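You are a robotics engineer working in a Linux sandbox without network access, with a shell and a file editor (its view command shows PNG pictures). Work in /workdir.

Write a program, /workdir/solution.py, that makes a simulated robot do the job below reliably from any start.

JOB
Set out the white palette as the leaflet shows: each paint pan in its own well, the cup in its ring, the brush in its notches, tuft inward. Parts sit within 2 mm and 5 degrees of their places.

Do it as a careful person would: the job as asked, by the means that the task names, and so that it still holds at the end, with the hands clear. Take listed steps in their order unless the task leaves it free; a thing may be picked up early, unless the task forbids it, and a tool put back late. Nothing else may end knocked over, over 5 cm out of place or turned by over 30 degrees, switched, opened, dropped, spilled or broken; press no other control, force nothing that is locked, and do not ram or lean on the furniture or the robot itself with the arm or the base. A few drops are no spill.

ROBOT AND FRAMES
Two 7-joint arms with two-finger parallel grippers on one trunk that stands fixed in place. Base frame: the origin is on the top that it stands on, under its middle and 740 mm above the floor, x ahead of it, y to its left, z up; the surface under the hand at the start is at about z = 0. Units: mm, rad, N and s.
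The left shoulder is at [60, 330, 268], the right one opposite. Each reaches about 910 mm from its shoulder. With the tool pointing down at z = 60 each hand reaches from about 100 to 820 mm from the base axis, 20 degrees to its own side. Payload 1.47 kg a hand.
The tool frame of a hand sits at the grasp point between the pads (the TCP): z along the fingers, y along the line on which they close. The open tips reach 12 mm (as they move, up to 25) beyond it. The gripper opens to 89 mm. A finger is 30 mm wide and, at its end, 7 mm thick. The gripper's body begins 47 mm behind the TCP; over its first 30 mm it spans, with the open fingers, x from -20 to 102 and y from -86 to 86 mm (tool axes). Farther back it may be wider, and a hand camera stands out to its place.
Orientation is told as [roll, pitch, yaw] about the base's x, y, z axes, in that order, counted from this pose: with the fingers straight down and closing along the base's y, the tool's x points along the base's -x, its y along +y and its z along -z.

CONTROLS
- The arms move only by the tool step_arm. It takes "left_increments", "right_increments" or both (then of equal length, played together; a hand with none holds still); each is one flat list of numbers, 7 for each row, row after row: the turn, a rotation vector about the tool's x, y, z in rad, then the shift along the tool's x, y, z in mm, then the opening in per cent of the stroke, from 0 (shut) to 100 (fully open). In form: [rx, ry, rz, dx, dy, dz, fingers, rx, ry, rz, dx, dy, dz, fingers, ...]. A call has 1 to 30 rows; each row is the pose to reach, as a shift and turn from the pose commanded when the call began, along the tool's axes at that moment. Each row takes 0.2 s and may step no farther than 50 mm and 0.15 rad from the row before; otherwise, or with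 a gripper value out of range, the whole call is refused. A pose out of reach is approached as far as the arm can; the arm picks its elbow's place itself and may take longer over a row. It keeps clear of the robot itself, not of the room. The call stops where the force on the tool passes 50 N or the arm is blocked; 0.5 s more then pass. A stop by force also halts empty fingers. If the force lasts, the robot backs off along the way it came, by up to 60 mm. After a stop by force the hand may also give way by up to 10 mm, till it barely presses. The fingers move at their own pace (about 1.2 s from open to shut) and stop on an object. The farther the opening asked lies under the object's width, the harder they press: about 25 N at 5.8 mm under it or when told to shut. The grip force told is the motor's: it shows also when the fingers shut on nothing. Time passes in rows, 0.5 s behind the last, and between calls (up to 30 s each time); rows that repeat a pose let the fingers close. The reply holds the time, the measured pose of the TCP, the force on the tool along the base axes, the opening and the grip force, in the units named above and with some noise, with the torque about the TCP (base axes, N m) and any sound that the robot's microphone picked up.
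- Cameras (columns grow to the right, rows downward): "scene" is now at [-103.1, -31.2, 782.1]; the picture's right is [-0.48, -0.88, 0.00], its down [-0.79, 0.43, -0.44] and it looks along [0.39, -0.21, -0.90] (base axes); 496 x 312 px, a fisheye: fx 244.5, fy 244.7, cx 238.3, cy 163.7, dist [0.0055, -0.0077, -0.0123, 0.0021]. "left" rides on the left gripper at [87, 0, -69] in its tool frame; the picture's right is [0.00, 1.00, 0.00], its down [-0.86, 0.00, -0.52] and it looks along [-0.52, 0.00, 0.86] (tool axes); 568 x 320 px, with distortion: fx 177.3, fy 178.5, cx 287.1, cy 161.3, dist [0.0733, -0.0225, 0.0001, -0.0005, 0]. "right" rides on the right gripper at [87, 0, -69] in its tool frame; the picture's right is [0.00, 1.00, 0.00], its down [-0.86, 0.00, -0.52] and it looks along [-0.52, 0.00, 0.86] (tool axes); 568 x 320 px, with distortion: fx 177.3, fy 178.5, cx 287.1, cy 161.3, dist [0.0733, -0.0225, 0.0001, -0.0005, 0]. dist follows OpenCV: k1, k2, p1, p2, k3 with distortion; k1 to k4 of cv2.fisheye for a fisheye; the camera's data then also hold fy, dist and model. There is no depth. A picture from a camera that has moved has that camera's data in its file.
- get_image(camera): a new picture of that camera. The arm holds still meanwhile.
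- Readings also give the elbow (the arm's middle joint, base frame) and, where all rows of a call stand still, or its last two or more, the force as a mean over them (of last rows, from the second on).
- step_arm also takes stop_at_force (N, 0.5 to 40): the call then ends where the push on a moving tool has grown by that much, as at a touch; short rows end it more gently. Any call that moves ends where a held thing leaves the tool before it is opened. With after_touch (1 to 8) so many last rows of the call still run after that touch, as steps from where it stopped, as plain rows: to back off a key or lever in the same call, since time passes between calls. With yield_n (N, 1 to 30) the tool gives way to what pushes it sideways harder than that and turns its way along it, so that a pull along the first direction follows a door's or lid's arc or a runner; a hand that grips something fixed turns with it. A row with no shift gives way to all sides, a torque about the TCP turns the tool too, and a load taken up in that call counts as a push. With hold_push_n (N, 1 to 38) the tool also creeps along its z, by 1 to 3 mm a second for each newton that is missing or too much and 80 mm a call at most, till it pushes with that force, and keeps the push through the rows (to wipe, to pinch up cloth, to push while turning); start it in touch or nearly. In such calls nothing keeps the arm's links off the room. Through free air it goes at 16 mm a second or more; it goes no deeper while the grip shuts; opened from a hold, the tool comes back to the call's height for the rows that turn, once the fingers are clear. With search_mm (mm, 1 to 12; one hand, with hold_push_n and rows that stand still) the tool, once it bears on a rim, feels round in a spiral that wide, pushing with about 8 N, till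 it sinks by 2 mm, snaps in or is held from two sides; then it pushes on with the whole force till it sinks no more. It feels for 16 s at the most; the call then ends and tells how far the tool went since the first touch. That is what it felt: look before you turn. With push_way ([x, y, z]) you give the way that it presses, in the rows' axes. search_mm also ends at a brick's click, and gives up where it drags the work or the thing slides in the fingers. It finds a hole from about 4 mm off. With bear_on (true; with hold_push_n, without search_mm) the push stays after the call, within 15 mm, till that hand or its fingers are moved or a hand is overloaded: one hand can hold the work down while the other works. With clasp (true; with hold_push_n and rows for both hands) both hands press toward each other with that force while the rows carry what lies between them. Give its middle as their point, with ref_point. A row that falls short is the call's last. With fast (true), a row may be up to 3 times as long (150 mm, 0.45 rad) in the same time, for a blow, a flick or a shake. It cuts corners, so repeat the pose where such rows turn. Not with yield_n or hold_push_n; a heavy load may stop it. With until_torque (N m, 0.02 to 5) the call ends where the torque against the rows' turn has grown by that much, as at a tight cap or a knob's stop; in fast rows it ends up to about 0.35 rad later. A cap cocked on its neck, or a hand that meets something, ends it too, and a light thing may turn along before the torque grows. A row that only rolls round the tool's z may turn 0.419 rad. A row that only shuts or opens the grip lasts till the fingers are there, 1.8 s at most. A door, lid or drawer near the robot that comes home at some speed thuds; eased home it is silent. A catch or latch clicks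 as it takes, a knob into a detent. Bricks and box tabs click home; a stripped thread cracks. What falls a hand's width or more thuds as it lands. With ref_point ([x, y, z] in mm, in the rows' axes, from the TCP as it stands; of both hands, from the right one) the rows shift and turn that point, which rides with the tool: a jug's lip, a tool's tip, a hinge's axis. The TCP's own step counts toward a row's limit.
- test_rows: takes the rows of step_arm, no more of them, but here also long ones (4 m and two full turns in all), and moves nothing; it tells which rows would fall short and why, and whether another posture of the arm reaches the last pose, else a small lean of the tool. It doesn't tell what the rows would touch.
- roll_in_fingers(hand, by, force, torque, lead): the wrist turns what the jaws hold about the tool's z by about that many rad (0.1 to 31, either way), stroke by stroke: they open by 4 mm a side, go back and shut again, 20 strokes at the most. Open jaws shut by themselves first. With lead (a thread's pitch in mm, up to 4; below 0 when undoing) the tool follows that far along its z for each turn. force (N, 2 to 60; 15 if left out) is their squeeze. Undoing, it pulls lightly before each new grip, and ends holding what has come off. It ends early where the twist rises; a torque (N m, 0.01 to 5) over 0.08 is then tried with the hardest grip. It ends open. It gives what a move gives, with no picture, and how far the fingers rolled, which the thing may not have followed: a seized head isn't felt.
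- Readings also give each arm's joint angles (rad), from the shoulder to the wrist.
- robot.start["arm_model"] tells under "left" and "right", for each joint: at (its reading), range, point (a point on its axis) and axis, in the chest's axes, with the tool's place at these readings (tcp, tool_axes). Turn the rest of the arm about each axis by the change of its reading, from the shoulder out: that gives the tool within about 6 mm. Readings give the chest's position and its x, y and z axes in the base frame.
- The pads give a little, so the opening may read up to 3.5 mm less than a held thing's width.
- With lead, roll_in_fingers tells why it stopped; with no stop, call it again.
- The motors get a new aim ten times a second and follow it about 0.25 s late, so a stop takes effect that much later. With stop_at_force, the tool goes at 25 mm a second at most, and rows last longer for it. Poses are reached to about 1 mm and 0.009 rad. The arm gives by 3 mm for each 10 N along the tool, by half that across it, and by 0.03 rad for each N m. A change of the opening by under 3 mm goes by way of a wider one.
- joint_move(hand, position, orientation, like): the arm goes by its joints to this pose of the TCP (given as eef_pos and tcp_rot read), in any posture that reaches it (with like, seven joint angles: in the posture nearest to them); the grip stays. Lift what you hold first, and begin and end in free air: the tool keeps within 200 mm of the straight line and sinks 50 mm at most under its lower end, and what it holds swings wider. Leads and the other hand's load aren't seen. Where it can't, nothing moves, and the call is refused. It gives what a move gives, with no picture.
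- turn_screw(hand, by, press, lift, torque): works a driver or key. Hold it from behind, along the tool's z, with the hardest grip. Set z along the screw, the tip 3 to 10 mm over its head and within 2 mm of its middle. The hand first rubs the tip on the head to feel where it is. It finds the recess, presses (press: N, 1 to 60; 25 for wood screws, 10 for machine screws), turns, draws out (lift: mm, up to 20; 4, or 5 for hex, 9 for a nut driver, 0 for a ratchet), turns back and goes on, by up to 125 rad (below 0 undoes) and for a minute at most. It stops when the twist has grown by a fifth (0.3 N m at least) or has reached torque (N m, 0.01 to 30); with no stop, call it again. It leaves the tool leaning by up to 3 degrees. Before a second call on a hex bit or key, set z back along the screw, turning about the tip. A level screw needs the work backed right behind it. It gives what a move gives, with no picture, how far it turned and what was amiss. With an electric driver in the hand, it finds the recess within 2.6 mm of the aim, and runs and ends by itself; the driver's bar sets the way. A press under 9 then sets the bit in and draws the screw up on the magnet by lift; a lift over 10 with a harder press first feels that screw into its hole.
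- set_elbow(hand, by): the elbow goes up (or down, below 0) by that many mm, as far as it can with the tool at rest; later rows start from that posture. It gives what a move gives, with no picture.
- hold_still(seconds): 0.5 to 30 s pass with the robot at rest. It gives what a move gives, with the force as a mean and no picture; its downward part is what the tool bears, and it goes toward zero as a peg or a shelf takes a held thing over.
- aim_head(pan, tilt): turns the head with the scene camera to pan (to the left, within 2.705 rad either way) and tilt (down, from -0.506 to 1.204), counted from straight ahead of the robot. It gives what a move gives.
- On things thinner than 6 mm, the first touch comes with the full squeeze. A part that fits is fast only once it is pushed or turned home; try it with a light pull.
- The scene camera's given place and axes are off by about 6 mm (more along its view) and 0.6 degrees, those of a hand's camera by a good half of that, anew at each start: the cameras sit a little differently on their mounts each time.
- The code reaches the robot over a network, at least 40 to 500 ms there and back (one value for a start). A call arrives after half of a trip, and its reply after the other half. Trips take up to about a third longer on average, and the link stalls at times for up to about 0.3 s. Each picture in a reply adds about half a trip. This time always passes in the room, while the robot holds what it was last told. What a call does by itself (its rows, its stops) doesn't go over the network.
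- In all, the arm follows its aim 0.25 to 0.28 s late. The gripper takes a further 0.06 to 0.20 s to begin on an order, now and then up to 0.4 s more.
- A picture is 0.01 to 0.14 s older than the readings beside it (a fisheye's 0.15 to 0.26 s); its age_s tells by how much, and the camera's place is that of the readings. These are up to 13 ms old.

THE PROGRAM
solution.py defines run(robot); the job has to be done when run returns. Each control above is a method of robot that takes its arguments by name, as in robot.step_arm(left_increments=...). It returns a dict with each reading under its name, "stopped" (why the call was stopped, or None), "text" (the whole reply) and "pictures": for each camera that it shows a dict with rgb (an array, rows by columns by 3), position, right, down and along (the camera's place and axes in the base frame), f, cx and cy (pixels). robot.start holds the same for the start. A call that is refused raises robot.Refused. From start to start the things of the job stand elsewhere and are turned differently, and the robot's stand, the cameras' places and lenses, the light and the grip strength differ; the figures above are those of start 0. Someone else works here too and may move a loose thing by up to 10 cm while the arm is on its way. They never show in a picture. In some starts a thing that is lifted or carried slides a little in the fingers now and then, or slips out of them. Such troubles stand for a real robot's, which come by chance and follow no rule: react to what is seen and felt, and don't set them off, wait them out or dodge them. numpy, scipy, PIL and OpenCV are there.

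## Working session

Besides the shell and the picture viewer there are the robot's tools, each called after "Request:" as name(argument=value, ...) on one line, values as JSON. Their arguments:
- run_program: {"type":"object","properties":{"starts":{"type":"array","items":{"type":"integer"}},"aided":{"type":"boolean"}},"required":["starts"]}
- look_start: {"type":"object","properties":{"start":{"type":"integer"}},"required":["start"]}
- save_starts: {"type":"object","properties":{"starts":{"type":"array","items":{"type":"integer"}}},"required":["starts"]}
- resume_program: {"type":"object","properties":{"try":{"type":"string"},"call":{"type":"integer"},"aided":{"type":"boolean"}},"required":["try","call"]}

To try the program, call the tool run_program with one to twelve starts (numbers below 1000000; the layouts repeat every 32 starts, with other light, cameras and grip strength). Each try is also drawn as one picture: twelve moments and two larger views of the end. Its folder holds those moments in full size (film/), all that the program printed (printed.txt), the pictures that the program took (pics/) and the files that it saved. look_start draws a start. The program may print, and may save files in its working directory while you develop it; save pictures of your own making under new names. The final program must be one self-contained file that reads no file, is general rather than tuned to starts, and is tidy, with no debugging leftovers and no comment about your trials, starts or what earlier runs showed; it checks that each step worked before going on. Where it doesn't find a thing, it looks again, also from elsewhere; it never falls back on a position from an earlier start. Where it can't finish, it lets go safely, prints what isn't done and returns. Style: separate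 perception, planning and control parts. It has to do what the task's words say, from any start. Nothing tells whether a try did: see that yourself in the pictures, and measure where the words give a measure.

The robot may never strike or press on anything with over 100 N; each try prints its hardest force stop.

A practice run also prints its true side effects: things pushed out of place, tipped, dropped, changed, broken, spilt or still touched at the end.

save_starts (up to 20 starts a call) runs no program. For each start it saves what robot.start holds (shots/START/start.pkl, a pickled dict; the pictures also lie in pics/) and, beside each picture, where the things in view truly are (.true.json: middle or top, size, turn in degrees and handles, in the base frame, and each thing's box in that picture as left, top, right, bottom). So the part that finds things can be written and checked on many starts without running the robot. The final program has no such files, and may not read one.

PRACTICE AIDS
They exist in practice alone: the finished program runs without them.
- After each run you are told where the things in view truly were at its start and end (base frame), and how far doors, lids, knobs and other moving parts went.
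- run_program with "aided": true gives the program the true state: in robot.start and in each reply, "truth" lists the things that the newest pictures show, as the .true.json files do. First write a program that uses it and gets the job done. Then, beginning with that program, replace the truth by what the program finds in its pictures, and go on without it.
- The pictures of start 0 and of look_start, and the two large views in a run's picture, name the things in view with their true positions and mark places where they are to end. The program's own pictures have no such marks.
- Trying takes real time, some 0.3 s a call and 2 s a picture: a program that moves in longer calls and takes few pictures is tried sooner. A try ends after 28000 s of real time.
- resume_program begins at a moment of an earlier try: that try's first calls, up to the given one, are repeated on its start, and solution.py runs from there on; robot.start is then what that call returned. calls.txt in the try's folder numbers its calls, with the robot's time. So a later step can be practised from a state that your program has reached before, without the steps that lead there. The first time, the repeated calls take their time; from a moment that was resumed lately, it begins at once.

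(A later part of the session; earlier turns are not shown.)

```bash
cd /workdir; cat src/p4_plan.py
```

```text
# ======================================================================================
# Planning
# ======================================================================================

SWIVELS = (0.0, 0.45, 0.9, -0.45, -0.9)
LEANS = (0, 12, -12, 25, -25, 35, -32, 45, 55, 62)
ROUGH_LEANS = (0, 15, 25, 35, 45, 55, 62, 70)
ROLLING_LEANS = (60, 65, -25, -30)
ROLLING_TIPS = {PAN: (2.5, 2.5), CUP: (7, -4)}  # their height before a roll, and their reach under the part after it
HOVER = 55.0            # height of the hand over a grip while it travels and looks
SAFE_GAP = 18.0         # that a travelling arm keeps from all things
APPROACH_PLAY = 14.0    # how much wider than a part the fingers are when they come
RELEASE_PLAY = 6.0      # and when they leave
STRADDLE = 76.0         # opening with which they reach past the curve of an arm's foot
COLUMN_RADIUS = 79.0    # of that foot, with the margin that the robot keeps from itself
CORE_RADIUS = 70.0      # the same for fingertips on the table, which may come nearer


def finger_balls(opening):
    """Spheres that cover the fingers, in the tool's frame."""
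    inner, tip = opening / 2, tip_depth(opening)
    balls = [(x, inner + 3.5, tip - back, 3.8) for x in (-12, -4, 4, 12) for back in (3.5, 12)]
    balls += [(x, inner + 6, tip - back, 7) for x in (-9, 0, 9) for back in (24, 38)]
    return np.vstack([balls, np.array(balls) * [1, -1, 1, 1]])


def gripper_balls(opening):
    """Spheres that cover the knuckles, the gripper's body and the camera."""
    return np.array([(0, side * y, z, radius) for side in (-1, 1)
                     for y, z, radius in [(opening / 2 + 14, -36, 17), (opening / 4 + 32, -62, 24), (20, -105, 40)]]
                    + [(87, 0, -72, 22), (55, 0, -100, 18)])


def carry_balls(frames, balls):
    """Spheres moved by each of several frames."""
    centres = balls[:, :3] @ frames[:, :3, :3].transpose(0, 2, 1) + frames[:, None, :3, 3]
    return np.dstack([centres, np.broadcast_to(balls[:, 3], centres.shape[:2])])


def fingertips(tools, opening):
    """The two corners of the fingers' ends for each of several tool poses."""
    return carry_balls(tools, np.array([(x, 0, tip_depth(opening), 0) for x in (-15, 15)]))[..., :3]


def ball_gaps(balls, others):
    """The least distance between two sets of spheres, for each posture."""
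    distances = norm(balls[..., :, None, :3] - others[..., None, :, :3], axis=-1)
    return (distances - balls[..., :, None, 3] - others[..., None, :, 3]).min(axis=(-1, -2))


class Arm:
    """Kinematics and shape of one arm; its methods take many postures at once."""

    def __init__(self, hand, start):
        model = start["arm_model"][hand]
        chest, tool = np.eye(4), np.eye(4)
        chest[:3, :3], chest[:3, 3] = np.transpose(start["chest axes"]), start["chest position"]
        tool[:3, :3], tool[:3, 3] = np.transpose(model["tool_axes"]), model["tcp"]
        self.side = 1 if hand == "left" else -1
        self.at, self.range = np.array(model["at"]), np.array(model["range"])
        self.points, self.axes = carry(chest, model["point"]), unit(np.array(model["axis"])) @ chest[:3, :3].T
        self.tool = chest @ tool
        self.base = self.points[0] * [1, 1, 0]
        self.column = Solid(drum(COLUMN_RADIUS, 0, 150) + self.base)
        self.core = Solid(drum(CORE_RADIUS, 0, 150) + self.base)
        self.link_of, self.shape = self.model_balls()

    def model_balls(self):
        """Spheres that cover the links in the model's posture, and the link of each."""
        _, shoulder, upper_end, elbow, wrist, _, flange = self.points
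        across_shoulder, across_elbow, across_wrist = self.axes[[1, 3, 5]] * self.side
        upper, down = unit(upper_end - shoulder), self.tool[:3, 2]
        fore = self.axes[4] * np.sign(self.axes[4] @ (wrist - elbow))
        links = [[(self.base + [0, 0, z], 55) for z in (40, 85, 130, 175, 220)],
                 [(shoulder + 5 * across_shoulder, 62)],
                 [(shoulder - 62 * across_shoulder, 58), (shoulder + 70 * upper - 45 * across_shoulder, 55),
                  (shoulder + 140 * upper, 55), (shoulder + 210 * upper, 50)],
                 [(elbow, 55)],
                 [(elbow + 55 * across_elbow, 50), (wrist - 282 * fore + 35 * across_elbow, 48),
                  (wrist - 222 * fore, 48)],
                 [(wrist - 162 * fore, 46), (wrist - 102 * fore, 44), (wrist - 45 * fore - 20 * across_wrist, 38),
                  (wrist - 35 * across_wrist, 42)],
                 [(wrist + 30 * across_wrist, 42), *[(flange - back * down, 45) for back in (95, 45, 0)]]]
        return (np.array([index for index, link in enumerate(links) for _ in link]),
                np.array([(*centre, radius) for link in links for centre, radius in link]))

    def motions(self, joints):
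        """How each link has moved from the model's posture: postures x 8 x 4 x 4."""
        turns = Rotation.from_rotvec(((joints - self.at)[..., None] * self.axes).reshape(-1, 3)).as_matrix()
        motions = np.tile(np.eye(4), (len(joints), 8, 1, 1))
        motions[:, 1:, :3, :3] = turns.reshape(-1, 7, 3, 3)
        motions[:, 1:, :3, 3] = self.points - np.einsum("njab,jb->nja", motions[:, 1:, :3, :3], self.points)
        for link in range(2, 8):
            motions[:, link] = motions[:, link - 1] @ motions[:, link]
        return motions

    def tools(self, joints):
        return self.motions(joints)[:, 7] @ self.tool

    def balls(self, joints, opening):
        """Spheres on the links, then on the gripper without its fingers."""
        motions = self.motions(joints)
        centres = np.c_[self.shape[:, :3], np.ones(len(self.shape))]
        links = np.einsum("nmab,mb->nma", motions[:, self.link_of, :3], centres)
        links = np.dstack([links, np.broadcast_to(self.shape[:, 3], links.shape[:2])])
        return np.hstack([links, carry_balls(motions[:, 7] @ self.tool, gripper_balls(opening))])

    def own_gaps(self, balls):
        """How far wrist and gripper keep from the arm's column and upper part."""
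        return ball_gaps(balls[:, np.searchsorted(self.link_of, 6):], balls[:, :np.searchsorted(self.link_of, 3)])

    def refine(self, tools, joints, rounds=14):
        """Postures near the given ones, with the third joint kept, for some tool poses; and which reach them."""
        joints = np.array(joints, float)
        for _ in range(rounds):
            motions = self.motions(joints)
            reached = motions[:, 7] @ self.tool
            axes = np.einsum("njab,jb->nja", motions[:, :7, :3, :3], self.axes)
            points = np.einsum("njab,jb->nja", motions[:, :7, :3, :3], self.points) + motions[:, :7, :3, 3]
            slopes = np.dstack([np.cross(axes, reached[:, None, :3, 3] - points), 200 * axes])
            slopes[:, 2] = 0
            turn = Rotation.from_matrix(tools[:, :3, :3] @ reached[:, :3, :3].transpose(0, 2, 1)).as_rotvec()
            error = np.hstack([tools[:, :3, 3] - reached[:, :3, 3], 200 * turn])
            damped = slopes.transpose(0, 2, 1) @ slopes + 30 * np.eye(6)
            step = (slopes @ np.linalg.solve(damped, error[..., None]))[..., 0]
            joints += step / np.maximum(1, abs(step).max(axis=1, keepdims=True) / 0.5)
        joints[:, 6] = (joints[:, 6] + np.pi) % (2 * np.pi) - np.pi
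        return joints, (norm(error, axis=1) < 1) & (self.slack(joints) > 0.07) & (joints[:, 3] > 0.65)

    def slack(self, joints):
        return np.minimum(joints - self.range[:, 0], self.range[:, 1] - joints).min(axis=1)

    def postures(self, tools):
        """For each tool pose a posture at each swivel of the elbow, and whether it reaches the pose."""
        wrists = tools[:, :3, 3] - 247 * tools[:, :3, 2] - self.base
        azimuths = np.arctan2(wrists[:, 1], wrists[:, 0])
        yaws = np.arctan2(tools[:, 0, 1], -tools[:, 1, 1])
        seeds = np.tile([0, 0.1, 0, 2.2, 0, 0.85, 0.0], (len(tools), 1))
        seeds[:, 0], seeds[:, 6] = -self.side * azimuths, -self.side * (azimuths - yaws)
        found = {0.0: self.refine(tools, seeds)}
        for swivel in SWIVELS[1:]:
            step = np.sign(swivel) * SWIVELS[1]
            found[swivel] = self.refine(tools, found[swivel - step][0] + [-step, 0, step, 0, 0, 0, 0], 9)
        return tuple(np.stack(values, axis=1) for values in zip(*found.values()))

    def over_table(self, radius, azimuth, height):
        """An upright tool pose about the arm's base with the wrist in the middle of its range."""
        return pose(*self.base, azimuth) @ pose(radius, 0, height, 180) @ TOOL_DOWN


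@dataclass
class Stance:
    """A pose of a tool with the posture that holds it."""
    hand: str
    tool: np.ndarray
    joints: np.ndarray
    cost: float = 0.0


@dataclass
class Grip:
    """A way to hold a part, and the stances above where it is taken and where it is put."""
    width: float
    opening: float          # of the fingers as they come
    hold: np.ndarray        # the tool's pose in the part's frame
    take: Stance
    put: Stance = None

    @property
    def cost(self):
        return self.take.cost + self.put.cost


def corner_ahead(lean):
    """How far from a part's middle the lowest corner of leaning fingers lies in a plain grip."""
    return np.interp(abs(lean), [0, 12, 25, 45, 55], [15, 8, 3.4, 0, -1])


def holding(kind, yaw, width, lean, tips, shift=0.0):
    """The tool's pose in a part's frame, with the lowest corner of the fingers at the height tips."""
    tool = pose(yaw=yaw, pitch=lean) @ TOOL_DOWN
    downhill = np.sign(lean)
    corner = carry(tool, [-15 * downhill, 0, tip_depth(width)])
    ahead = downhill * corner_ahead(lean) + (downhill or 1) * shift
    tool[:3, 3] = carry(pose(kind.grip_x, 0, tips - 0.7 * abs(downhill), yaw), [ahead, 0, 0]) - corner
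    return tool


def pinched_area(kind, hold, width):
    """How much of a part's side lies between the pads."""
    corners = cv2.convexHull(carry(inv(hold), kind.shape)[:, [0, 2]].astype(np.float32))
    pad = np.array([(-15, -10), (15, -10), (15, tip_depth(width)), (-15, tip_depth(width))], np.float32)
    return cv2.intersectConvexConvex(corners, pad)[0]


def rolling(kind, hold):
    """A toppled part's frame in the one that it has once the side from which the hand came is up."""
    return kind.roll @ pose(yaw=180 * (hold[0, 2] > 0))


def leaning_cost(lean):
    return max(lean / 12, -lean / 8)


def square_holds(kind, tips):
    """Width, hold and cost of the grips that leave no doubt how a part lies in the fingers."""
    return [(width, pose(yaw=turn) @ holding(kind, yaw, width, lean, tips), leaning_cost(lean))
            for yaw, width in kind.grips for lean in LEANS for turn in kind.alike]


@functools.cache
def rough_holds(kind):
    """The same for grips that only serve to fetch a part out of a corner: high, off its middle or askew."""
    holds = []
    for yaw in range(0, 360, 180 if kind is BRUSH else 15):
        width = kind.grips[0][1] if kind in (BRUSH, CUP) else np.ptp(carry(pose(yaw=-yaw), kind.shape)[:, 1]).round()
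        askew = abs(np.sin(np.radians(2 * yaw))) * (kind is not CUP)
        shifts = (-60, -45, -30, -15, 15, 30, 45, 60) if kind is BRUSH else (-4, 0, 4, 8, 11)
        for lean, shift, tips in itertools.product(ROUGH_LEANS, shifts, np.arange(3, kind.lying + kind.top - 3, 3.5)):
            hold = holding(kind, yaw, width, lean, tips - kind.lying, shift)
            area = pinched_area(kind, hold, width)
            if area > 25:
                holds.append((width, hold, leaning_cost(lean) + 3 * askew + 3 * abs(shift) / max(shifts) + 60 / area))
    return holds


def touching(tool, point):
    """A tool's pose shifted so that the lowest part of its shut fingertips rests on a point."""
    tips = fingertips(tool[None], 0)[0]
    height = tips[:, 2].min()
    return pose(*(point - [*tips[tips[:, 2] < height + 2, :2].mean(axis=0), height])) @ tool


def looking(target, distance, yaw, elevation):
    """The tool's pose at which its camera looks at a point."""
    tool = pose(yaw=yaw, pitch=elevation - 90 + CAMERA_SLANT) @ TOOL_DOWN
    sight = np.array([-np.sin(np.radians(CAMERA_SLANT)), 0, np.cos(np.radians(CAMERA_SLANT))])
    tool[:3, 3] = target - carry(tool, CAMERA_MOUNT + distance * sight)
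    return tool


def crowding(gap, least, scale):
    """The cost of a gap: endless below the least one, and fading beyond it."""
    return np.where(gap < least, np.inf, 4 * np.exp(-np.maximum(gap - least, 0) / scale))


class Planner:
    """Chooses hands, grips, postures and routes that keep clear of all that is known."""

    def __init__(self, start, scene):
        self.scene = scene
        self.arms = {hand: Arm(hand, start) for hand in HANDS}
        self.failed = []    # (hand, tool pose) that the robot could not take up
        self.random = np.random.default_rng(0)

    @staticmethod
    def other(hand):
        return HANDS[1 - HANDS.index(hand)]

    def arm_gaps(self, hand, balls, low):
        """How far an arm's moving spheres keep from the room, the low obstacles and the arm itself."""
        arm = self.arms[hand]
        moving = balls[:, np.searchsorted(arm.link_of, 2):]
        fixed = gaps(self.scene.room.solids + HEAD_POST + [TABLE] + low, moving).min(axis=1)
        return np.minimum(fixed, arm.own_gaps(balls))

    def rests(self, hand):
        """Stances in which a hand can wait, high over the table."""
        arm = self.arms[hand]
        tools = np.array([arm.over_table(radius, azimuth * arm.side, 370)
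                          for azimuth in (0, 35, 70, 105, -30) for radius in (300, 200)])
        joints, valid = arm.postures(tools)
        pairs = np.argwhere(valid & (np.abs(SWIVELS) != SWIVELS[1]))
        clear = self.arm_gaps(hand, arm.balls(joints[tuple(pairs.T)], STROKE), [])
        return [Stance(hand, tools[i], joints[i, j], 0.05 * i + abs(SWIVELS[j]) + float(crowding(gap, 0, 20)))
                for (i, j), gap in zip(pairs, clear) if gap >= min(30, clear.max())]

    def foot_gaps(self, tools, opening):
        """How far the fingers keep from the arms' feet."""
        return gaps([arm.column for arm in self.arms.values()], carry_balls(tools, finger_balls(opening))).min(axis=1)

    def stances(self, hand, tools, opening, lift=0.0, without=None, floor=0.0):
        """For each tool pose the best stance, lift above it; its cost is endless if there is none.

        The fingers may touch what is no higher than the floor, and the thing named as without.
        """
        arm, other = self.arms[hand], self.arms[self.other(hand)]
        things = self.scene.solids(without)
        low = things + [arm.column, other.column]
        near_fingers = [solid for solid in things + [arm.core, other.core] + self.scene.room.solids + HEAD_POST
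                        if solid.high[2] > floor + 1]
        tool_costs = crowding(gaps(near_fingers, carry_balls(tools, finger_balls(opening))).min(axis=1), 0.5, 2.5)
        body_gaps = gaps(low + self.scene.room.solids + [TABLE], carry_balls(tools, gripper_balls(opening)))
        tool_costs[(body_gaps.min(axis=1) < 5) | (self.foot_gaps(raised(tools, lift), opening) < 0)] = np.inf
        for i in np.flatnonzero(np.isfinite(tool_costs)):
            if any(failed == hand and is_near(raised(tools[i], lift), tool, 8, 8) for failed, tool in self.failed):
                tool_costs[i] = np.inf
        free = np.isfinite(tool_costs)
        joints, costs = np.zeros((len(tools), len(SWIVELS), 7)), np.full((len(tools), len(SWIVELS)), np.inf)
        valid = np.zeros(costs.shape, bool)
        if free.any():
            joints[free], valid[free] = arm.postures(tools[free])
        rows, columns = np.nonzero(valid)
        if len(rows):
            below = joints[rows, columns]
            above, reached = arm.refine(raised(tools[rows], lift), below, 6)
            waiting = other.balls(np.array([rest.joints for rest in self.rests(self.other(hand))]), STROKE)
            balls = [arm.balls(postures, opening) for postures in (below, above)]
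            gap = np.minimum(*[self.arm_gaps(hand, spheres, low) for spheres in balls])
            gap = np.minimum(gap, np.max([ball_gaps(balls[0][:, -14:], spheres[:12]) for spheres in waiting], axis=0))
            costs[rows, columns] = (crowding(gap, 5, 12) + crowding(arm.slack(below), 0, 0.08)
                                    + crowding(np.maximum(below[:, 5], 0), 0, 0.1) + crowding(below[:, 3], 0.6, 0.15)
                                    + np.where(reached & (abs(above - below).max(axis=1) < 0.8), 0, np.inf))
            joints[rows, columns] = above
        costs += tool_costs[:, None] + 0.6 * np.abs(SWIVELS)
        return [Stance(hand, raised(tool, lift), joints[i, j], costs[i, j])
                for i, (tool, j) in enumerate(zip(tools, costs.argmin(axis=1)))]

    def viewpoints(self, hand, target, distances, elevations, opening=STROKE):
        """The stances from which a hand's camera looks at a point, the easiest first."""
        tools = np.array([looking(target, distance, yaw, elevation) for distance in distances
                          for elevation in elevations for yaw in range(0, 360, 30)])
        stances = self.stances(hand, tools[tools[:, 2, 3] > 95], opening)
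        return sorted((stance for stance in stances if stance.cost < 3), key=lambda stance: stance.cost)

    @staticmethod
    def effort(stance, joints):
        return 0.15 * norm(stance.joints - joints)

    @staticmethod
    def most_different(stances, visited):
        """The stance that is least like those visited, if one is unlike them all."""
        def novelty(stance):
            differences = [difference(stance.tool, other.tool) for other in visited]
            return min((distance / 3 + angle for distance, angle in differences), default=100)

        fresh = [stance for stance in stances if novelty(stance) > 30]
        return max(fresh, key=lambda stance: novelty(stance) - 25 * stance.cost, default=None)

    def surface_under(self, frame):
        return PLATE_TOP if self.scene.is_over_palette(frame) else 0.0

    def takes(self, thing, hands, holds, least_opening=0.0):
        """The grips with which a thing can be taken in one of the given holds, the easiest first."""
        room, floor, grips = self.scene.room, self.surface_under(thing.pose), []
        for hand, width in itertools.product(hands, sorted({width for width, _, _ in holds})):
            opening = max(width + (RELEASE_PLAY if floor else APPROACH_PLAY), least_opening)
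            chosen, costs = map(np.array, zip(*[(hold, cost) for across, hold, cost in holds if across == width]))
            tools = thing.pose @ chosen
            if not floor and thing.kind is not BRUSH:
                costs += 1 - room.grid.read(room.bare, carry_balls(tools, finger_balls(opening + 8))).mean(axis=1)
            costs[self.foot_gaps(tools, width) < CORE_RADIUS - COLUMN_RADIUS] = np.inf
            costs[fingertips(tools, width)[..., 2].min(axis=1) < floor + 0.5] = np.inf
            for stance, hold, cost in zip(self.stances(hand, tools, opening, HOVER, thing, floor), chosen, costs):
                stance.cost += cost
                grips += [Grip(width, opening, hold, stance)] if stance.cost < np.inf else []
        return sorted(grips, key=lambda grip: grip.take.cost)

    def square_takes(self, thing, hands, tips):
        tips = max(tips, self.surface_under(thing.pose) + 1.5 - thing.pose[2, 3])
        return self.takes(thing, hands, square_holds(thing.kind, tips))

    def put(self, hand, kind, goal, hold, width, without=None):
        """The best stance over a goal for a part that is held in a given way."""
        tools = np.array([goal @ pose(yaw=yaw) @ hold for yaw in kind.alike])
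        stances = self.stances(hand, tools, width + RELEASE_PLAY, HOVER, without, self.surface_under(goal))
        return min(stances, key=lambda stance: stance.cost)

    def complete(self, grips, thing, goal):
        """Of the grips that take a thing, the one that best brings it to a goal; None if none does."""
        best, least, tried = None, np.inf, set()
        for grip in grips:
            way = (grip.take.hand, grip.width, round(grip.hold[2, 0], 2))
            if grip.take.cost < least and way not in tried:
                tried.add(way)
                put = self.put(grip.take.hand, thing.kind, goal, grip.hold, grip.width, thing)
                if grip.take.cost + put.cost < least:
                    best = replace(grip, put=put)
                    least = best.cost
        return best

    def grip(self, thing, goal, hands):
        """The best way to bring a thing to its place in one go, or to roll it if it has toppled; None for none."""
        if thing.kind is not BRUSH and self.scene.is_over_palette(thing.pose):
            return None     # it may lie tilted there, and has to be set on the table first
        if thing.kind.rolled:
            return self.roll(thing)
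        tips = max(thing.kind.tips, PLATE_TOP + 1.5 - goal[2, 3])
        return self.complete(self.square_takes(thing, hands, tips), thing, goal)

    def rolling_takes(self, thing):
        """The grips on a toppled thing that leave the fingers clear of the table after a quarter turn."""
        kind, holds = thing.kind, []
        width, back = kind.grips[0][1], kind.shape[:, 0].min()
        tips, beyond = ROLLING_TIPS[kind.upright]
        tips = max(tips, self.surface_under(thing.pose) + 1.5 - thing.pose[2, 3])
        for lean, side in itertools.product(ROLLING_LEANS, (0, 180) if kind.rolled.rolled else (0,)):
            shift = back + 30 * np.cos(np.radians(lean)) - beyond - corner_ahead(lean)
            holds.append((width, holding(kind, side + 180 * (lean < 0), width, lean, tips, shift), leaning_cost(lean)))
        return self.takes(thing, HANDS, holds)

    def roll(self, thing):
        """The best way to set a toppled thing down on the table again after a quarter turn, or None."""
        kind, grips = thing.kind, self.rolling_takes(thing)
        for spot in self.free_spots(kind.rolled, thing.pose)[:40] if grips else []:
            for grip in grips[:4]:
                hold = rolling(kind, grip.hold) @ grip.hold
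                put = self.put(grip.take.hand, kind.rolled, spot, hold, grip.width, thing)
                if put.cost < 4 and (not kind.rolled.rolled or self.rolling_takes(Thing(kind.rolled, spot))):
                    return replace(grip, put=put)
        return None

    def free_spots(self, kind, near):
        """Poses on the bare table with room around them, those near a point first."""
        room, grid = self.scene.room, Grid((140, -500), (460, 900), 40)
        points = grid.at(0).reshape(-1, 3)
        space = np.minimum(room.grid.read(ndimage.distance_transform_edt(room.bare) * room.grid.cell, points),
                           gaps(self.scene.solids(), np.c_[points, np.zeros(len(points))]))
        for arm in self.arms.values():
            space[norm(points - arm.base, axis=1) < 240] = 0
        points, space = points[space > 35], space[space > 35]
        order = np.argsort(norm(points[:, :2] - near[:2, 3], axis=1) - 5 * space)
        spots = [pose(*points[i, :2], kind.lying, yaw) for i in order[:12]
                 for yaw in {PAN: (0, 45), CUP: (0,)}.get(kind, range(0, 360, 45))]
        solids = self.scene.solids() + room.solids
        return [spot for spot in spots if room.grid.read(room.bare, kind.body(spot)).all()
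                and gaps(solids, carry_balls(spot[None], kind.balls)).min() > 10]

    def relay(self, thing, goal, hands):
        """A grip that brings a thing to a spot from which one of the hands can bring it to the goal."""
        kind = thing.kind
        grips = (self.square_takes(thing, HANDS, max(kind.tips, 1.5 - kind.lying))
                 or self.takes(thing, HANDS, rough_holds(kind))
                 or self.takes(thing, HANDS, rough_holds(kind), STRADDLE))
        spots = self.free_spots(kind, thing.pose)[:8] + self.free_spots(kind, goal)[:16]
        for spot in spots if grips else []:
            first = self.grip(Thing(kind, spot), goal, hands) and self.complete(grips, thing, spot)
            if first:
                return first
        return None

    def clearance(self, hand, joints, opening, load, others):
        """For postures of a travelling arm, the gap to all things, the other arm's spheres included."""
        arm = self.arms[hand]
        low = self.scene.solids() + [arm.column for arm in self.arms.values()]
        balls = arm.balls(joints, opening)
        ends = carry_balls(arm.tools(joints), np.vstack([finger_balls(opening)[::2], load]))
        return np.min([self.arm_gaps(hand, balls, low), ball_gaps(np.hstack([balls, ends]), others) - 10,
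                       ball_gaps(ends, balls[:, :np.searchsorted(arm.link_of, 3)]),
                       gaps(self.scene.room.solids + HEAD_POST + low + [LOW_CLUTTER], ends).min(axis=1)], axis=0)

    def route(self, hand, start, goal, opening, load, others):
        """Postures to pass on the way from one to another; None if there is no free way."""
        arm, ends = self.arms[hand], np.array([start, goal])
        end_gaps = self.clearance(hand, ends, opening, load, others)

        def shortfalls(postures):
            """How much postures lack of a safe gap; only near its ends may the way be as tight as they are."""
            wanted = np.minimum((end_gaps - 2 + 20 * cdist(postures, ends, "chebyshev")).min(axis=1), SAFE_GAP)
            gap = self.clearance(hand, postures, opening, load, others)
            return np.where(gap < np.minimum(wanted - 3, 7), np.inf, np.maximum(wanted - gap, 0))

        def worst_shortfalls(legs):
            ways = [np.linspace(a, b, 3 + int(abs(b - a).max() / 0.15 + abs(b - a)[:4].max() / 0.07)) for a, b in legs]
            return np.maximum.reduceat(shortfalls(np.vstack(ways)), np.cumsum([0] + [len(way) for way in ways[:-1]]))

        def best_way(nodes):
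            heights = arm.tools(nodes)[:, 2, 3]
            lengths = np.triu(0.3 + cdist(nodes, nodes) + np.maximum.outer(heights, heights) / 150, 1)
            legs = np.argwhere(lengths)
            lengths[tuple(legs.T)] += worst_shortfalls(nodes[legs]) ** 2
            totals, previous = dijkstra(lengths, directed=False, indices=0, return_predecessors=True)
            way = [1]
            while totals[1] < np.inf and previous[way[0]]:
                way.insert(0, previous[way[0]])
            return list(nodes[way]) if totals[1] < np.inf else None

        if not worst_shortfalls([ends])[0]:
            return [goal]
        for scatter in (0, 8, 14):
            nodes = [start, goal]
            for end in ends:
                for postures, count in [(self.stopovers(arm, end), 7), (self.detours(arm, end, 12 * scatter), scatter)]:
                    nodes += list(postures[shortfalls(postures) < 3][:count]) if len(postures) else []
            if way := best_way(np.array(nodes)):
                return way
        return None

    @staticmethod
    def shifted(arm, joints, shifts, swivels=0.0):
        """Postures near a given one that hold the tool shifted, but turned the same."""
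        tools = np.tile(arm.tools(joints[None]), (len(shifts), 1, 1))
        tools[:, :3, 3] += shifts
        postures, valid = arm.refine(tools, joints + np.outer(swivels * np.ones(len(shifts)), [-1, 0, 1, 0, 0, 0, 0]))
        return postures[valid & (abs(postures - joints)[:, 6] < 2)]

    def outward(self, tool):
        """A step away from the nearer of the arms' feet."""
        return 40 * unit(min(((tool[:3, 3] - arm.base) * [1, 1, 0] for arm in self.arms.values()), key=norm))

    def way_up(self, tool, opening):
        """The poses by which a tool leaves with a part: straight up, or first away from a foot that is in the way."""
        if self.foot_gaps(raised(tool, HOVER)[None], opening)[0] > 0:
            return [raised(tool, HOVER)]
        return [pose(*self.outward(tool)) @ raised(tool, height) for height in (5, HOVER)]

    def backed_off(self, hand, joints, opening):
        """A posture with the hand farther from an arm's foot if it is close to one, or else the same."""
        arm = self.arms[hand]
        tool = arm.tools(joints[None])
        balls = carry_balls(tool, np.vstack([finger_balls(opening), gripper_balls(opening)]))
        if gaps([foot.column for foot in self.arms.values()], balls).min() < 20:
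            return next(iter(self.shifted(arm, joints, [self.outward(tool[0])])), joints)
        return joints

    def stopovers(self, arm, joints):
        """Postures higher up, and nearer to the middle of the arm's reach."""
        position = arm.tools(joints[None])[0, :3, 3]
        outward = (position - arm.base) * [1, 1, 0]
        shifts = [unit(outward) * radius - outward + [0, 0, rise]
                  for radius in (norm(outward), 310) for rise in (30, 110, max(370 - position[2], 0))]
        folded = [joints[0] + joints[2], -0.6, 0, 2.15, 0, 1.6, joints[6]]
        return np.vstack([self.shifted(arm, joints, shifts), folded])

    def detours(self, arm, joints, count):
        """Postures scattered above and around a given one."""
        if not count:
            return []
        shifts = self.random.uniform([-120, -250, 0], [300, 250, 200], (count, 3))
        shifts *= self.random.uniform(0.2, 1, (count, 1))
        return self.shifted(arm, joints, shifts, self.random.normal(0, 0.4, count))
```

```bash
cd /workdir; cat src/p5_control.py
```

```text
# ======================================================================================
# Control
# ======================================================================================

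PUSH = 7.0      # N with which a part is pressed home
GIVE = 0.3      # mm by which the arm gives for each N
HOPS = [(0, 0), (1.6, 0), (-1.6, 0), (0, 1.4), (0, -1.4), (3.2, 0), (-3.2, 0),
        (1.6, 1.4), (-1.6, -1.4), (1.6, -1.4), (-1.6, 1.4), (0, 2.8), (0, -2.8), (0, 0)]


class Setback(Exception):
    """A step did not work out; it is to be planned and tried anew."""


class Slip(Exception):
    """A part has left the fingers."""


class Lost(Exception):
    """A part is nowhere to be seen."""


@dataclass
class Load:
    """A part in a hand."""
    name: str
    thing: Thing
    width: float
    pose: np.ndarray    # in the tool's frame


class Rig:
    """The robot's calls and its latest readings."""

    def __init__(self, robot):
        self.robot, self.readings = robot, robot.start
        self.lenses = {hand: np.zeros(len(LENS_SPREAD)) for hand in HANDS}
        self.fingers = dict.fromkeys(HANDS, STROKE)
        self.loads = dict.fromkeys(HANDS)
        self.last_known = {}    # where each part was last seen or held

    def tool(self, hand):
        return twist(self.readings[f"{hand}_eef_pos"],
                     Rotation.from_euler("xyz", self.readings[f"{hand}_tcp_rot"]).as_rotvec()) @ TOOL_DOWN

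    def joints(self, hand):
        return np.array(self.readings[f"{hand}_joint angles"])

    def opening(self, hand):
        return self.readings[f"{hand}_gripper_width"]

    def call(self, control, **arguments):
        """Runs a control that moves something; tells whether it ran to its end."""
        try:
            self.readings = getattr(self.robot, control)(**arguments)
        except self.robot.Refused as refusal:
            raise Setback(f"{control} was refused: {refusal}") from None
        for hand, load in self.loads.items():
            if load and not self.is_holding(hand, load.thing.kind, load.width):
                self.loads[hand], self.last_known[load.name] = None, self.tool(hand)
                raise Slip("it left the fingers")
        return not self.readings["stopped"]

    def is_holding(self, hand, kind, width):
        least = min(across for _, across in kind.grips)
        return least - 4.5 < self.opening(hand) < width + 3 and "left the tool" not in str(self.readings["stopped"])

    def rows(self, hand, goal, step, pause):
        """Rows that lead in a straight line from the tool's measured pose to a goal."""
        change = inv(self.tool(hand)) @ goal
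        change = np.r_[Rotation.from_matrix(change[:3, :3]).as_rotvec(), change[:3, 3]]
        count = int(np.clip(np.ceil(max(norm(change[:3]) / 0.1, norm(change[3:]) / step)), 1, 30 - pause))
        shares = np.minimum(np.arange(1, count + pause + 1) / count, 1)
        rows = np.c_[np.outer(shares, change), np.full(len(shares), 100 * self.fingers[hand] / STROKE)]
        return {f"{hand}_increments": rows.ravel().tolist()}

    def glide(self, hand, goal, step=20.0, pause=1, **options):
        return self.call("step_arm", **self.rows(hand, goal, step, pause), **options)

    def can_glide(self, hand, goal):
        return "fall short" not in self.robot.test_rows(**self.rows(hand, goal, 20, 0))["text"]

    def rise(self, hand, height, step=20.0):
        return self.glide(hand, raised(self.tool(hand), height), step, 0)

    def press(self, hand):
        """Presses straight down and gives way sideways; gives the pose reached, and takes the push off again."""
        tool = self.tool(hand)
        self.glide(hand, tool, pause=8, hold_push_n=PUSH, yield_n=1, push_way=(-tool[2, :3]).tolist())
        pressed = self.tool(hand)
        debug('press', self.readings[hand + '_ft_force'], self.readings['stopped'])
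        self.rise(hand, PUSH * GIVE)
        return pressed

    def set_fingers(self, hand, opening):
        self.fingers[hand] = opening
        self.glide(hand, self.tool(hand), pause=2)

    def swing(self, hand, tool, joints):
        orientation = Rotation.from_matrix((tool @ TOOL_DOWN)[:3, :3]).as_euler("xyz")
        return self.call("joint_move", hand=hand, position=tool[:3, 3].tolist(),
                         orientation=orientation.tolist(), like=joints.tolist())

    def view(self, camera, picture=None):
        picture = picture or self.robot.get_image(camera=camera)["pictures"][camera]
        if camera not in HANDS:
            return View(picture)
        tool, load = self.tool(camera), self.loads[camera]
        return View(picture, self.lenses[camera], tool, self.opening(camera),
                    [load.thing.kind.body(tool @ load.pose)] if load else [])


class Worker:
    """Does the job step by step, and checks each step by sight and touch."""

    def __init__(self, robot):
        self.rig, self.scene = Rig(robot), Scene()
        self.planner = Planner(robot.start, self.scene)
        self.calibrated = []

    # ---- Moving ----------------------------------------------------------------------

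    def arm_balls(self, hand, joints):
        arm = self.planner.arms[hand]
        return np.hstack([arm.balls(joints, self.rig.opening(hand)),
                          carry_balls(arm.tools(joints), np.array([[0, 0, 0, 45]]))])

    def refuse(self, stance, why):
        """Gives up a stance, so that the next plan does without it."""
        self.planner.failed.append((stance.hand, stance.tool))
        raise Setback(why)

    def swing(self, hand, tool, joints, halvings=3):
        """Moves an arm by its joints; a move that the robot refuses is made in halves, or else in a straight line."""
        rig, middle = self.rig, (self.rig.joints(hand) + joints) / 2
        try:
            return rig.swing(hand, tool, joints)
        except Setback:
            if not halvings:
                return rig.can_glide(hand, tool) and rig.glide(hand, tool)
        halfway = self.planner.arms[hand].tools(middle[None])[0]
        return self.swing(hand, halfway, middle, halvings - 1) and self.swing(hand, tool, joints, halvings - 1)

    def follow_route(self, stance):
        """Takes an arm to a stance, round all obstacles and the other arm; tells whether there was a free way."""
        rig, hand, other = self.rig, stance.hand, Planner.other(stance.hand)
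        arm, load = self.planner.arms[hand], rig.loads[hand]
        held = carry_balls(load.pose[None], load.thing.kind.balls)[0] if load else np.zeros((0, 4))
        here, waiting = rig.joints(hand), self.arm_balls(other, rig.joints(other)[None])
        start, goal = (self.planner.backed_off(hand, joints, rig.opening(hand)) for joints in (here, stance.joints))
        way = self.planner.route(hand, start, goal, rig.opening(hand), held, waiting)
        if way is None:
            return False
        postures = [start]
        for joints in way:
            pieces = int(np.ceil(max(abs(joints - postures[-1]) / [0.8, 0.8, 0.8, 0.8, 1.5, 1.5, 3.2]) + 1e-6))
            postures += list(np.linspace(postures[-1], joints, pieces + 1)[1:])
        tools = arm.tools(np.array(postures))
        moves = [functools.partial(self.swing, hand, *pair) for pair in zip(tools[1:], postures[1:])]
        if start is not here:
            moves.insert(0, functools.partial(rig.glide, hand, tools[0]))
        if goal is stance.joints:
            moves[-1] = functools.partial(self.swing, hand, stance.tool, goal)
        else:
            moves.append(functools.partial(rig.glide, hand, stance.tool))
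        if not all(move() for move in moves):
            self.refuse(stance, "the arm did not get through")
        return True

    def make_room(self, stance):
        """Brings the other arm out of the way to a stance; tells whether it could."""
        rig, hand, other = self.rig, stance.hand, Planner.other(stance.hand)
        lowest, _ = self.planner.arms[hand].refine(raised(stance.tool, -HOVER)[None], stance.joints[None], 6)
        ends = self.arm_balls(hand, np.vstack([rig.joints(hand), stance.joints, lowest]))
        swept = self.arm_balls(hand, np.linspace(rig.joints(hand), stance.joints, 8))

        def hindrance(joints):
            waiting = self.arm_balls(other, joints[None])
            return (np.maximum(70 - ball_gaps(ends, waiting).min(), 0) / 10
                    + np.clip(40 - ball_gaps(swept, waiting).min(), 0, 60) / 30)

        rest = min(self.planner.rests(other), key=lambda rest: rest.cost + hindrance(rest.joints))
        is_clear = hindrance(rig.joints(other)) < rest.cost + hindrance(rest.joints) + 0.3
        return (is_clear and rig.tool(other)[2, 3] > 300) or self.follow_route(rest)

    def retire(self, hand):
        """Takes an arm to the best rest that it can get to."""
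        rests = sorted(self.planner.rests(hand), key=lambda rest: rest.cost)
        return any(self.follow_route(rest) for rest in rests[:4])

    def travel(self, stance):
        """Takes an arm to a stance; if the arms block each other, it goes by way of a rest."""
        def go():
            return self.make_room(stance) and self.follow_route(stance)

        if not (go() or (self.retire(stance.hand) and go())):
            self.refuse(stance, "no free way was found")

    def park(self):
        if not all([self.retire(hand) for hand in sorted(HANDS, key=lambda hand: self.rig.tool(hand)[2, 3])]):
            raise Setback("no free way to a rest was found")

    def settle(self, hand, goal):
        """Brings the tool to a pose as exactly as it can."""
        for _ in range(2):
            tool = self.rig.tool(hand)
            if apart(tool, goal) < 0.3 and is_near(tool, goal, 1.5, 0.7):
                break
            if not self.rig.glide(hand, goal, 4, stop_at_force=4):
                raise Setback("the hand met something")

    # ---- Looking ---------------------------------------------------------------------

    def look(self, hand, for_parts=True):
        """Takes a picture with a hand's camera and brings the scene up to date."""
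        scene, view = self.scene, self.rig.view(hand)
        if hand in self.calibrated:
            scene.follow_palette(view)
            scene.room.add(view)
        if for_parts:
            scene.find_parts(view)
        return view

    def look_at(self, target, distances, elevations=(90, 70), hands=HANDS):
        """Brings the camera that gets there most easily over a point; gives its hand, or None."""
        stances = [stance for hand in hands
                   for stance in self.planner.viewpoints(hand, target, distances, elevations, self.rig.opening(hand))]
        stances.sort(key=lambda stance: stance.cost + self.planner.effort(stance, self.rig.joints(stance.hand)))
        for stance in stances[:3]:
            with contextlib.suppress(Setback):
                self.travel(stance)
                return stance.hand
        return None

    def lookouts(self, xs, spacing):
        return [np.array([x, y, 0.0]) for x in xs for y in np.arange(self.scene.room.left - 170, -520, -spacing)]

    def survey(self):
        """Maps the room, finds the palette, calibrates the cameras on it and finds the parts."""
        rig, scene = self.rig, self.scene
        for camera, picture in rig.robot.start["pictures"].items():
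            scene.room.add(rig.view(camera, picture))
        for hand in HANDS:
            rig.rise(hand, max(350 - rig.tool(hand)[2, 3], 0), 40)
        scene.room.add(rig.view("scene"))
        self.park()
        for pan in (0.7, -0.6, 0.0):
            rig.call("aim_head", pan=pan, tilt=1.0)
            scene.room.add(rig.view("scene"))
        views = []
        for target in self.lookouts([250], 210):
            hand = self.look_at(target, (400,))
            if hand:
                views.append((hand, rig.view(hand)))
                scene.room.add(views[-1][1])
        for _, view in sorted(views, key=lambda pair: abs(pair[1].origin[1] - 100)):
            if scene.find_palette(view, free_lens=True):
                break
        if scene.palette is None:
            self.search_palette(pose(250))
        for hand in sorted(HANDS, key=lambda hand: norm(self.planner.arms[hand].base - scene.palette[:3, 3])):
            views += [(hand, view) for view in self.calibrate(hand)]
        if not self.calibrated:
            raise Setback("no camera could be calibrated on the palette")
        for hand, view in sorted(views, key=lambda pair: pair[0] in self.calibrated):
            scene.find_parts(view)
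        scene.room.rebuild()

    def calibrate(self, hand):
        """Corrects a hand's camera by pictures of the palette from several sides; gives those pictures."""
        rig, scene = self.rig, self.scene
        views, visited = [], []
        for _ in range(10):
            stances = self.planner.viewpoints(hand, carry(scene.palette, [0, 0, PLATE_TOP]), (185, 260), (90, 62))
            stance = self.planner.most_different(stances, visited)
            if stance is None or len(views) == 5:
                break
            visited.append(stance)
            try:
                self.travel(stance)
            except Setback:
                continue
            view = rig.view(hand)
            scene.room.add(view)
            fit = fit_palette(views + [view], scene.palette, scene, (8, 6, 4, 3, 2, 1.5), free_lens=True)
            if fit.holds:
                views.append(view)
                rig.lenses[hand][:] = fit.lens
                scene.move_palette(fit.pose)
            else:
                before = scene.palette
                is_found = scene.find_palette(view, free_lens=True)
                if is_found and (len(views) < 2 or not is_near(before, scene.palette, 10, 3)):
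                    views, visited = [view], [stance]
                else:
                    scene.move_palette(before)
        if len(views) >= 4:
            self.calibrated.append(hand)
        return views

    def search(self, around, is_found, hands=HANDS):
        """Looks over the table, first where something was last known to be, until it is found."""
        def nearest_first(targets):
            return sorted(targets, key=lambda target: norm(target[:2] - around[:2, 3]))

        for targets, distances in [([around[:3, 3] * [1, 1, 0]], (260, 330)),
                                   (nearest_first(self.lookouts([250], 210)), (400,)),
                                   (nearest_first(self.lookouts([90, 420], 170)), (260, 330))]:
            for target in targets:
                hand = self.look_at(target, distances, hands=hands)
                if hand and is_found(hand):
                    return True
        return False

    def search_palette(self, around, hands=HANDS):
        def is_found(hand):
            if hand in self.calibrated:
                return self.look(hand, for_parts=False).palette is not None
            return self.scene.find_palette(self.rig.view(hand), free_lens=True)

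        if not self.search(around, is_found, hands):
< truncated lines 322-327 >
...ound = self.rig.last_known.get(name, scene.palette)

        def examine(place):
            if all(apart(place, other) > 25 for other in examined):
                examined.append(place)
                with contextlib.suppress(Setback):
                    views = self.views_around(carry(inv(scene.palette), [*place[:2, 3], PLATE_TOP]), with_palette=False)
                    if name == "cup":
                        scene.find_toppled_cup(views, place)
                    else:
                        scene.find_toppled_pan(name, views, place)
            return name in scene.named()

        def is_found(hand):
            view = self.look(hand)
            if name == "cup" and any(map(examine, scene.blue_lumps(view))):
                return True
            guess = None if name in scene.named() else scene.find_on_palette(name, view)
            if guess is not None:
                fit = scene.fit_on_palette(name, self.views_around(guess[:3, 3]), guess, AT_ANY_HEIGHT)
                if fit and could_be(name, fit):
                    scene.note_on_palette(name, fit)
            return name in scene.named() or (name in PAINTS and any(map(examine, scene.white_boxes(view) + [around])))

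        on_palette = (scene.palette @ pose(x, y) for x in (-95, 0, 95) for y in (-42, 42) if name in PAINTS)
        if not (name in scene.named() or self.search(around, is_found) or any(map(examine, on_palette))):
            raise Lost("it was not found")
        self.rig.last_known[name] = scene.named()[name].pose
        return scene.named()[name]

    # ---- Taking ----------------------------------------------------------------------

    def take(self, name, thing, grip):
        rig, scene, hand = self.rig, self.scene, grip.take.hand
        rig.set_fingers(hand, grip.opening)
        self.travel(grip.take)
        planned = thing.pose
        view = self.look(hand)
        if scene.named().get(name) is not thing or not scene.measure(thing, view):
            self.refuse(grip.take, "it is no longer there")
        if not is_near(planned, thing.pose, 6, 8):
            raise Setback("it is not where it was")
        goal = thing.pose @ grip.hold
        if not rig.can_glide(hand, goal):
            self.refuse(grip.take, "the grip is out of reach")
        if not (rig.glide(hand, raised(goal, 12), 10, 0, stop_at_force=4)
                and rig.glide(hand, goal, 4, stop_at_force=4)):
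            self.refuse(grip.take, "the fingers met something")
        if not is_near(rig.tool(hand), goal, 2.5, 2):
            self.refuse(grip.take, "the hand did not get there")
        rig.set_fingers(hand, 0)
        if not rig.is_holding(hand, thing.kind, grip.width):
            rig.set_fingers(hand, grip.opening)
            scene.things.remove(thing)
            self.refuse(grip.take, "the fingers did not close on it")
        scene.pick_up(thing)
        rig.loads[hand] = Load(name, thing, grip.width, squared(inv(rig.tool(hand)) @ thing.pose, inv(grip.hold)))
        for tool in self.planner.way_up(rig.tool(hand), grip.width):
            rig.glide(hand, tool, 15, 0)

    # ---- Putting ---------------------------------------------------------------------

    def let_go(self, hand):
        rig, load = self.rig, self.rig.loads[hand]
        rig.loads[hand], rig.last_known[load.name] = None, rig.tool(hand)
        rig.set_fingers(hand, load.width + RELEASE_PLAY)
        rig.rise(hand, HOVER, 10)

    def put_down(self, stance):
        """Sets the held part on the table under a stance, where it is loose again."""
        rig, hand = self.rig, stance.hand
        load = rig.loads[hand]
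        self.travel(stance)
        view = self.look(hand)
        spot = raised(stance.tool, -HOVER) @ load.pose
        if not view.shows_bare(load.thing.kind.body(spot) * [1, 1, 0]):
            self.refuse(stance, "the spot for it is taken")
        if rig.glide(hand, raised(stance.tool, 8 - HOVER), 10, 0, stop_at_force=4):
            rig.glide(hand, raised(stance.tool, -4 - HOVER), 1.5, 0, stop_at_force=3)
        lying = rig.tool(hand) @ load.pose
        load.thing.pose = pose(*lying[:2, 3], load.thing.kind.lying, yaw_of(lying))
        self.scene.things.append(load.thing)
        self.let_go(hand)

    def put_rolled(self, grip):
        """Sets a toppled part down again after a quarter turn."""
        load = self.rig.loads[grip.take.hand]
        load.pose = load.pose @ inv(rolling(load.thing.kind, grip.hold))
        load.thing.kind = load.thing.kind.rolled
        self.put_down(grip.put)

    def put_aside(self, hand):
        """Sets the held part on the nearest free spot of the table."""
        load = self.rig.loads[hand]
        kind = load.thing.kind
        for spot in self.planner.free_spots(kind, self.rig.tool(hand)):
            stance = self.planner.put(hand, kind, spot, inv(load.pose), load.width)
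            if stance.cost < np.inf:
                return self.put_down(stance)
        self.rig.glide(hand, raised(self.rig.tool(hand), -self.rig.tool(hand)[2, 3]), 15, 0, stop_at_force=3)
        self.let_go(hand)

    def aim(self, hand, name):
        """Looks at the palette; gives the tool's pose that seats the held part, or None."""
        load = self.rig.loads[hand]
        view = self.look(hand, for_parts=False)
        if view.palette is not None:
            return turned_like(load.thing.kind, self.scene.place(name), view.tool @ load.pose) @ inv(load.pose)
        return None

    def approach(self, hand, name):
        """Brings the held part just over its place, wherever the palette is by then; gives the pose that seats it."""
        rig, scene, load = self.rig, self.scene, self.rig.loads[hand]
        kind = load.thing.kind
        for _ in range(5):
            stance = self.planner.put(hand, kind, scene.place(name), inv(load.pose), load.width)
            if stance.cost == np.inf:
                raise Setback("its place cannot be reached with this grip")
            self.travel(stance)
            seat = self.aim(hand, name)
            if seat is None:
                self.search_palette(scene.palette, [hand])
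            elif is_near(raised(seat, HOVER), stance.tool, 8, 6):
                if not rig.can_glide(hand, seat):
                    self.refuse(stance, "its place is out of reach")
                if not rig.glide(hand, raised(seat, kind.sink + 6), 10, stop_at_force=4):
                    raise Setback("the way down to its place is not free")
                return seat
        raise Setback("the palette could not be made out")

    def lower(self, hand, seat, rim):
        """Lowers the held part gently from just over a rim; gives the height over its seat at which it bears."""
        rig = self.rig
        self.settle(hand, raised(seat, rim + 2.5))
        if rig.glide(hand, raised(seat, -4), 1, 0, stop_at_force=3):
            raise Setback("it met nothing where its place should be")
        reached = rig.tool(hand)
        debug('lower', (reached - seat)[:3, 3] @ pose(yaw=yaw_of(seat @ TOOL_DOWN))[:3, :3])
        if reached[2, 3] - seat[2, 3] > 0.6:
            reached = rig.press(hand)
            debug('pressed', (reached - seat)[:3, 3] @ pose(yaw=yaw_of(seat @ TOOL_DOWN))[:3, :3], (rig.tool(hand) - seat)[2, 3].round(1), rig.readings[hand + '_ft_force'])
        return reached[2, 3] - seat[2, 3]

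    def slide_home(self, hand, seat):
        """Slides the held brush along its notches, which leave it free that way, to its seat."""
        rig, axis = self.rig, self.scene.palette[:3, 0]
        for attempt in range(9):
            miss = (seat - rig.tool(hand))[:3, 3] @ axis
            debug('slide', miss)
            if attempt and abs(miss) < 0.45:
                break
            rig.glide(hand, pose(*(miss * axis)) @ rig.tool(hand), 2)

    def seat(self, hand, name):
        """Lowers the held part into its place and lets go; tells whether it went in just as expected.

        If it won't go in, the hand looks again and feels around. The rim seems to be higher than it is
        if the part has slid down in the fingers.
        """
        rig, sink = self.rig, KINDS[name].sink
        rim = sink
        for hops in (HOPS[:1], HOPS):
            seat = self.approach(hand, name)
            for hop in hops:
                debug('seat', name, hop)
                shift = carry(pose(yaw=yaw_of(seat @ TOOL_DOWN)), [*hop, 0])
                height = self.lower(hand, pose(*shift) @ seat, rim)
                if height < max(0.7 * sink, rim - sink + 1.0):
                    if name == "brush":
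                        self.slide_home(hand, seat)
                    self.let_go(hand)
                    self.scene.seated.add(name)
                    return abs(height) < 0.7 and rim < sink + 0.8
                rim = np.clip(height, rim, sink + 4)
                rig.rise(hand, rim + 5 - height / 2, 4)
            rig.rise(hand, seat[2, 3] + HOVER - rig.tool(hand)[2, 3], 15)
        raise Setback("it does not go into its place")

    def feel(self, hand, name):
        """Feels with shut fingers whether a pan lies flat in its well; if it doesn't, it counts as loose again."""
        rig, scene = self.rig, self.scene
        hover, opening = rig.tool(hand), rig.fingers[hand]
        touch = touching(hover, carry(scene.place(name), [0, 0, PAN.shape[:, 2].max()]))
        rig.set_fingers(hand, 0)
        if rig.can_glide(hand, touch) and rig.glide(hand, raised(touch, 9), 10, stop_at_force=4):
            height = self.lower(hand, touch, PAN.sink)
            debug('felt', name, height)
            if height > 1.2:
                scene.unseat(name, raised(PLACES[name], PAN.sink / 2))
        rig.rise(hand, hover[2, 3] - rig.tool(hand)[2, 3], 15)
        rig.set_fingers(hand, opening)

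    # ---- The job ---------------------------------------------------------------------

    def views_around(self, point, with_palette=True):
        """Pictures from several sides of a point in the palette's frame; each gives the palette's pose if need be."""
        scene, views, visited = self.scene, [], []
        for _ in range(8):
            hands = [visited[-1].hand] if views else self.calibrated
            stances = [stance for hand in hands for stance in self.planner.viewpoints(
                hand, carry(scene.palette, point), (170, 230), (75, 60), self.rig.opening(hand))]
            stance = self.planner.most_different(stances, visited)
            if stance is None or len(views) == 3:
                break
            visited.append(stance)
            with contextlib.suppress(Setback):
                self.travel(stance)
                view = self.look(stance.hand, for_parts=False)
                views += [] if with_palette and view.palette is None else [view]
        if len(views) < 2:
            self.search_palette(scene.palette, self.calibrated)
            raise Setback("the palette could not be seen from two sides")
        return views

    def verify(self, name, views, spread):
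        """Checks a seated part in some views, and from nearby if they leave a doubt."""
        scene = self.scene
        if name not in scene.seated:
            return
        if not (views and scene.is_in_place(name, scene.fit_on_palette(name, views, PLACES[name], spread))):
            scene.judge(name, self.views_around(PLACES[name][:3, 3]))

    def check_seated(self, hand, name, is_sure):
        """Checks a part that a hand has just let go. One view can't tell a height, nor the brush's place lengthwise."""
        view = self.look(hand)
        if name in PAINTS and not is_sure:
            self.feel(hand, name)
        is_enough = view.palette is not None and (name in PAINTS or (name == "cup" and is_sure))
        self.verify(name, [view] if is_enough else [], ON_SURFACE)

    def inspect(self):
        views = self.views_around([0, 0, PLATE_TOP])
        for name in PLACES:
            self.verify(name, views, AT_ANY_HEIGHT)

    def set_out(self, name):
        """Brings one part to its place, by way of a spot on the table if one grip can't do it."""
        scene, planner = self.scene, self.planner
        for _ in range(6):
            if name in scene.seated:
                return
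            thing = self.locate(name)
            grip = planner.grip(thing, scene.place(name), self.calibrated)
            if grip and thing.kind.rolled:
                self.take(name, thing, grip)
                self.put_rolled(grip)
            elif grip:
                self.take(name, thing, grip)
                self.check_seated(grip.take.hand, name, self.seat(grip.take.hand, name))
            elif grip := planner.relay(thing, scene.place(name), self.calibrated):
                self.take(name, thing, grip)
                self.put_down(grip.put)
            else:
                scene.things.remove(thing)
                raise Setback("it cannot be reached where it seems to be")
        if name not in scene.seated:
            raise Setback("it is still not in its place")

    def recover(self):
        """Brings the hands up from the table and empties them."""
        for hand in HANDS:
            height = self.rig.tool(hand)[2, 3]
            if height < HOVER + 15:
                self.rig.rise(hand, HOVER + 35 - height, 10)
            if self.rig.loads[hand]:
                self.put_aside(hand)

    def persist(self, what, step, tries):
        """Runs a step again after each setback; tells whether it worked in the end."""
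        self.planner.failed.clear()
        for _ in range(tries):
            try:
                self.recover()
                step()
                return True
            except (Setback, Slip) as setback:
                print(f"{what}: {setback}")
            except (ValueError, cv2.error) as error:
                print(f"{what}: a picture or a plan could not be worked out ({error})")
                debug(traceback.format_exc())
            except Lost as loss:
                print(f"{what}: {loss}")
                break
        return False

    def work(self):
        scene = self.scene
        if self.persist("survey", self.survey, 3):
            debug('survey', self.calibrated, self.scene.palette[:2, 3], yaw_of(self.scene.palette), {h: l * [1, 1, 1, 1e3, 1e3, 1e3, 100, 1, 1] for h, l in self.rig.lenses.items()}, len(self.scene.things), [n for n in PLACES if n not in self.scene.named()])
            for _ in range(3):
                for name in PLACES:
                    self.persist(name, functools.partial(self.set_out, name), 10)
                self.persist("inspection", self.inspect, 3)
                if len(scene.seated) == len(PLACES):
                    break
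        self.persist("parking", self.park, 6)
        missing = [name for name in PLACES if name not in scene.seated]
        print("Not in place: " + ", ".join(missing) if missing else "The palette is set out.")


def run(robot):
    Worker(robot).work()
```

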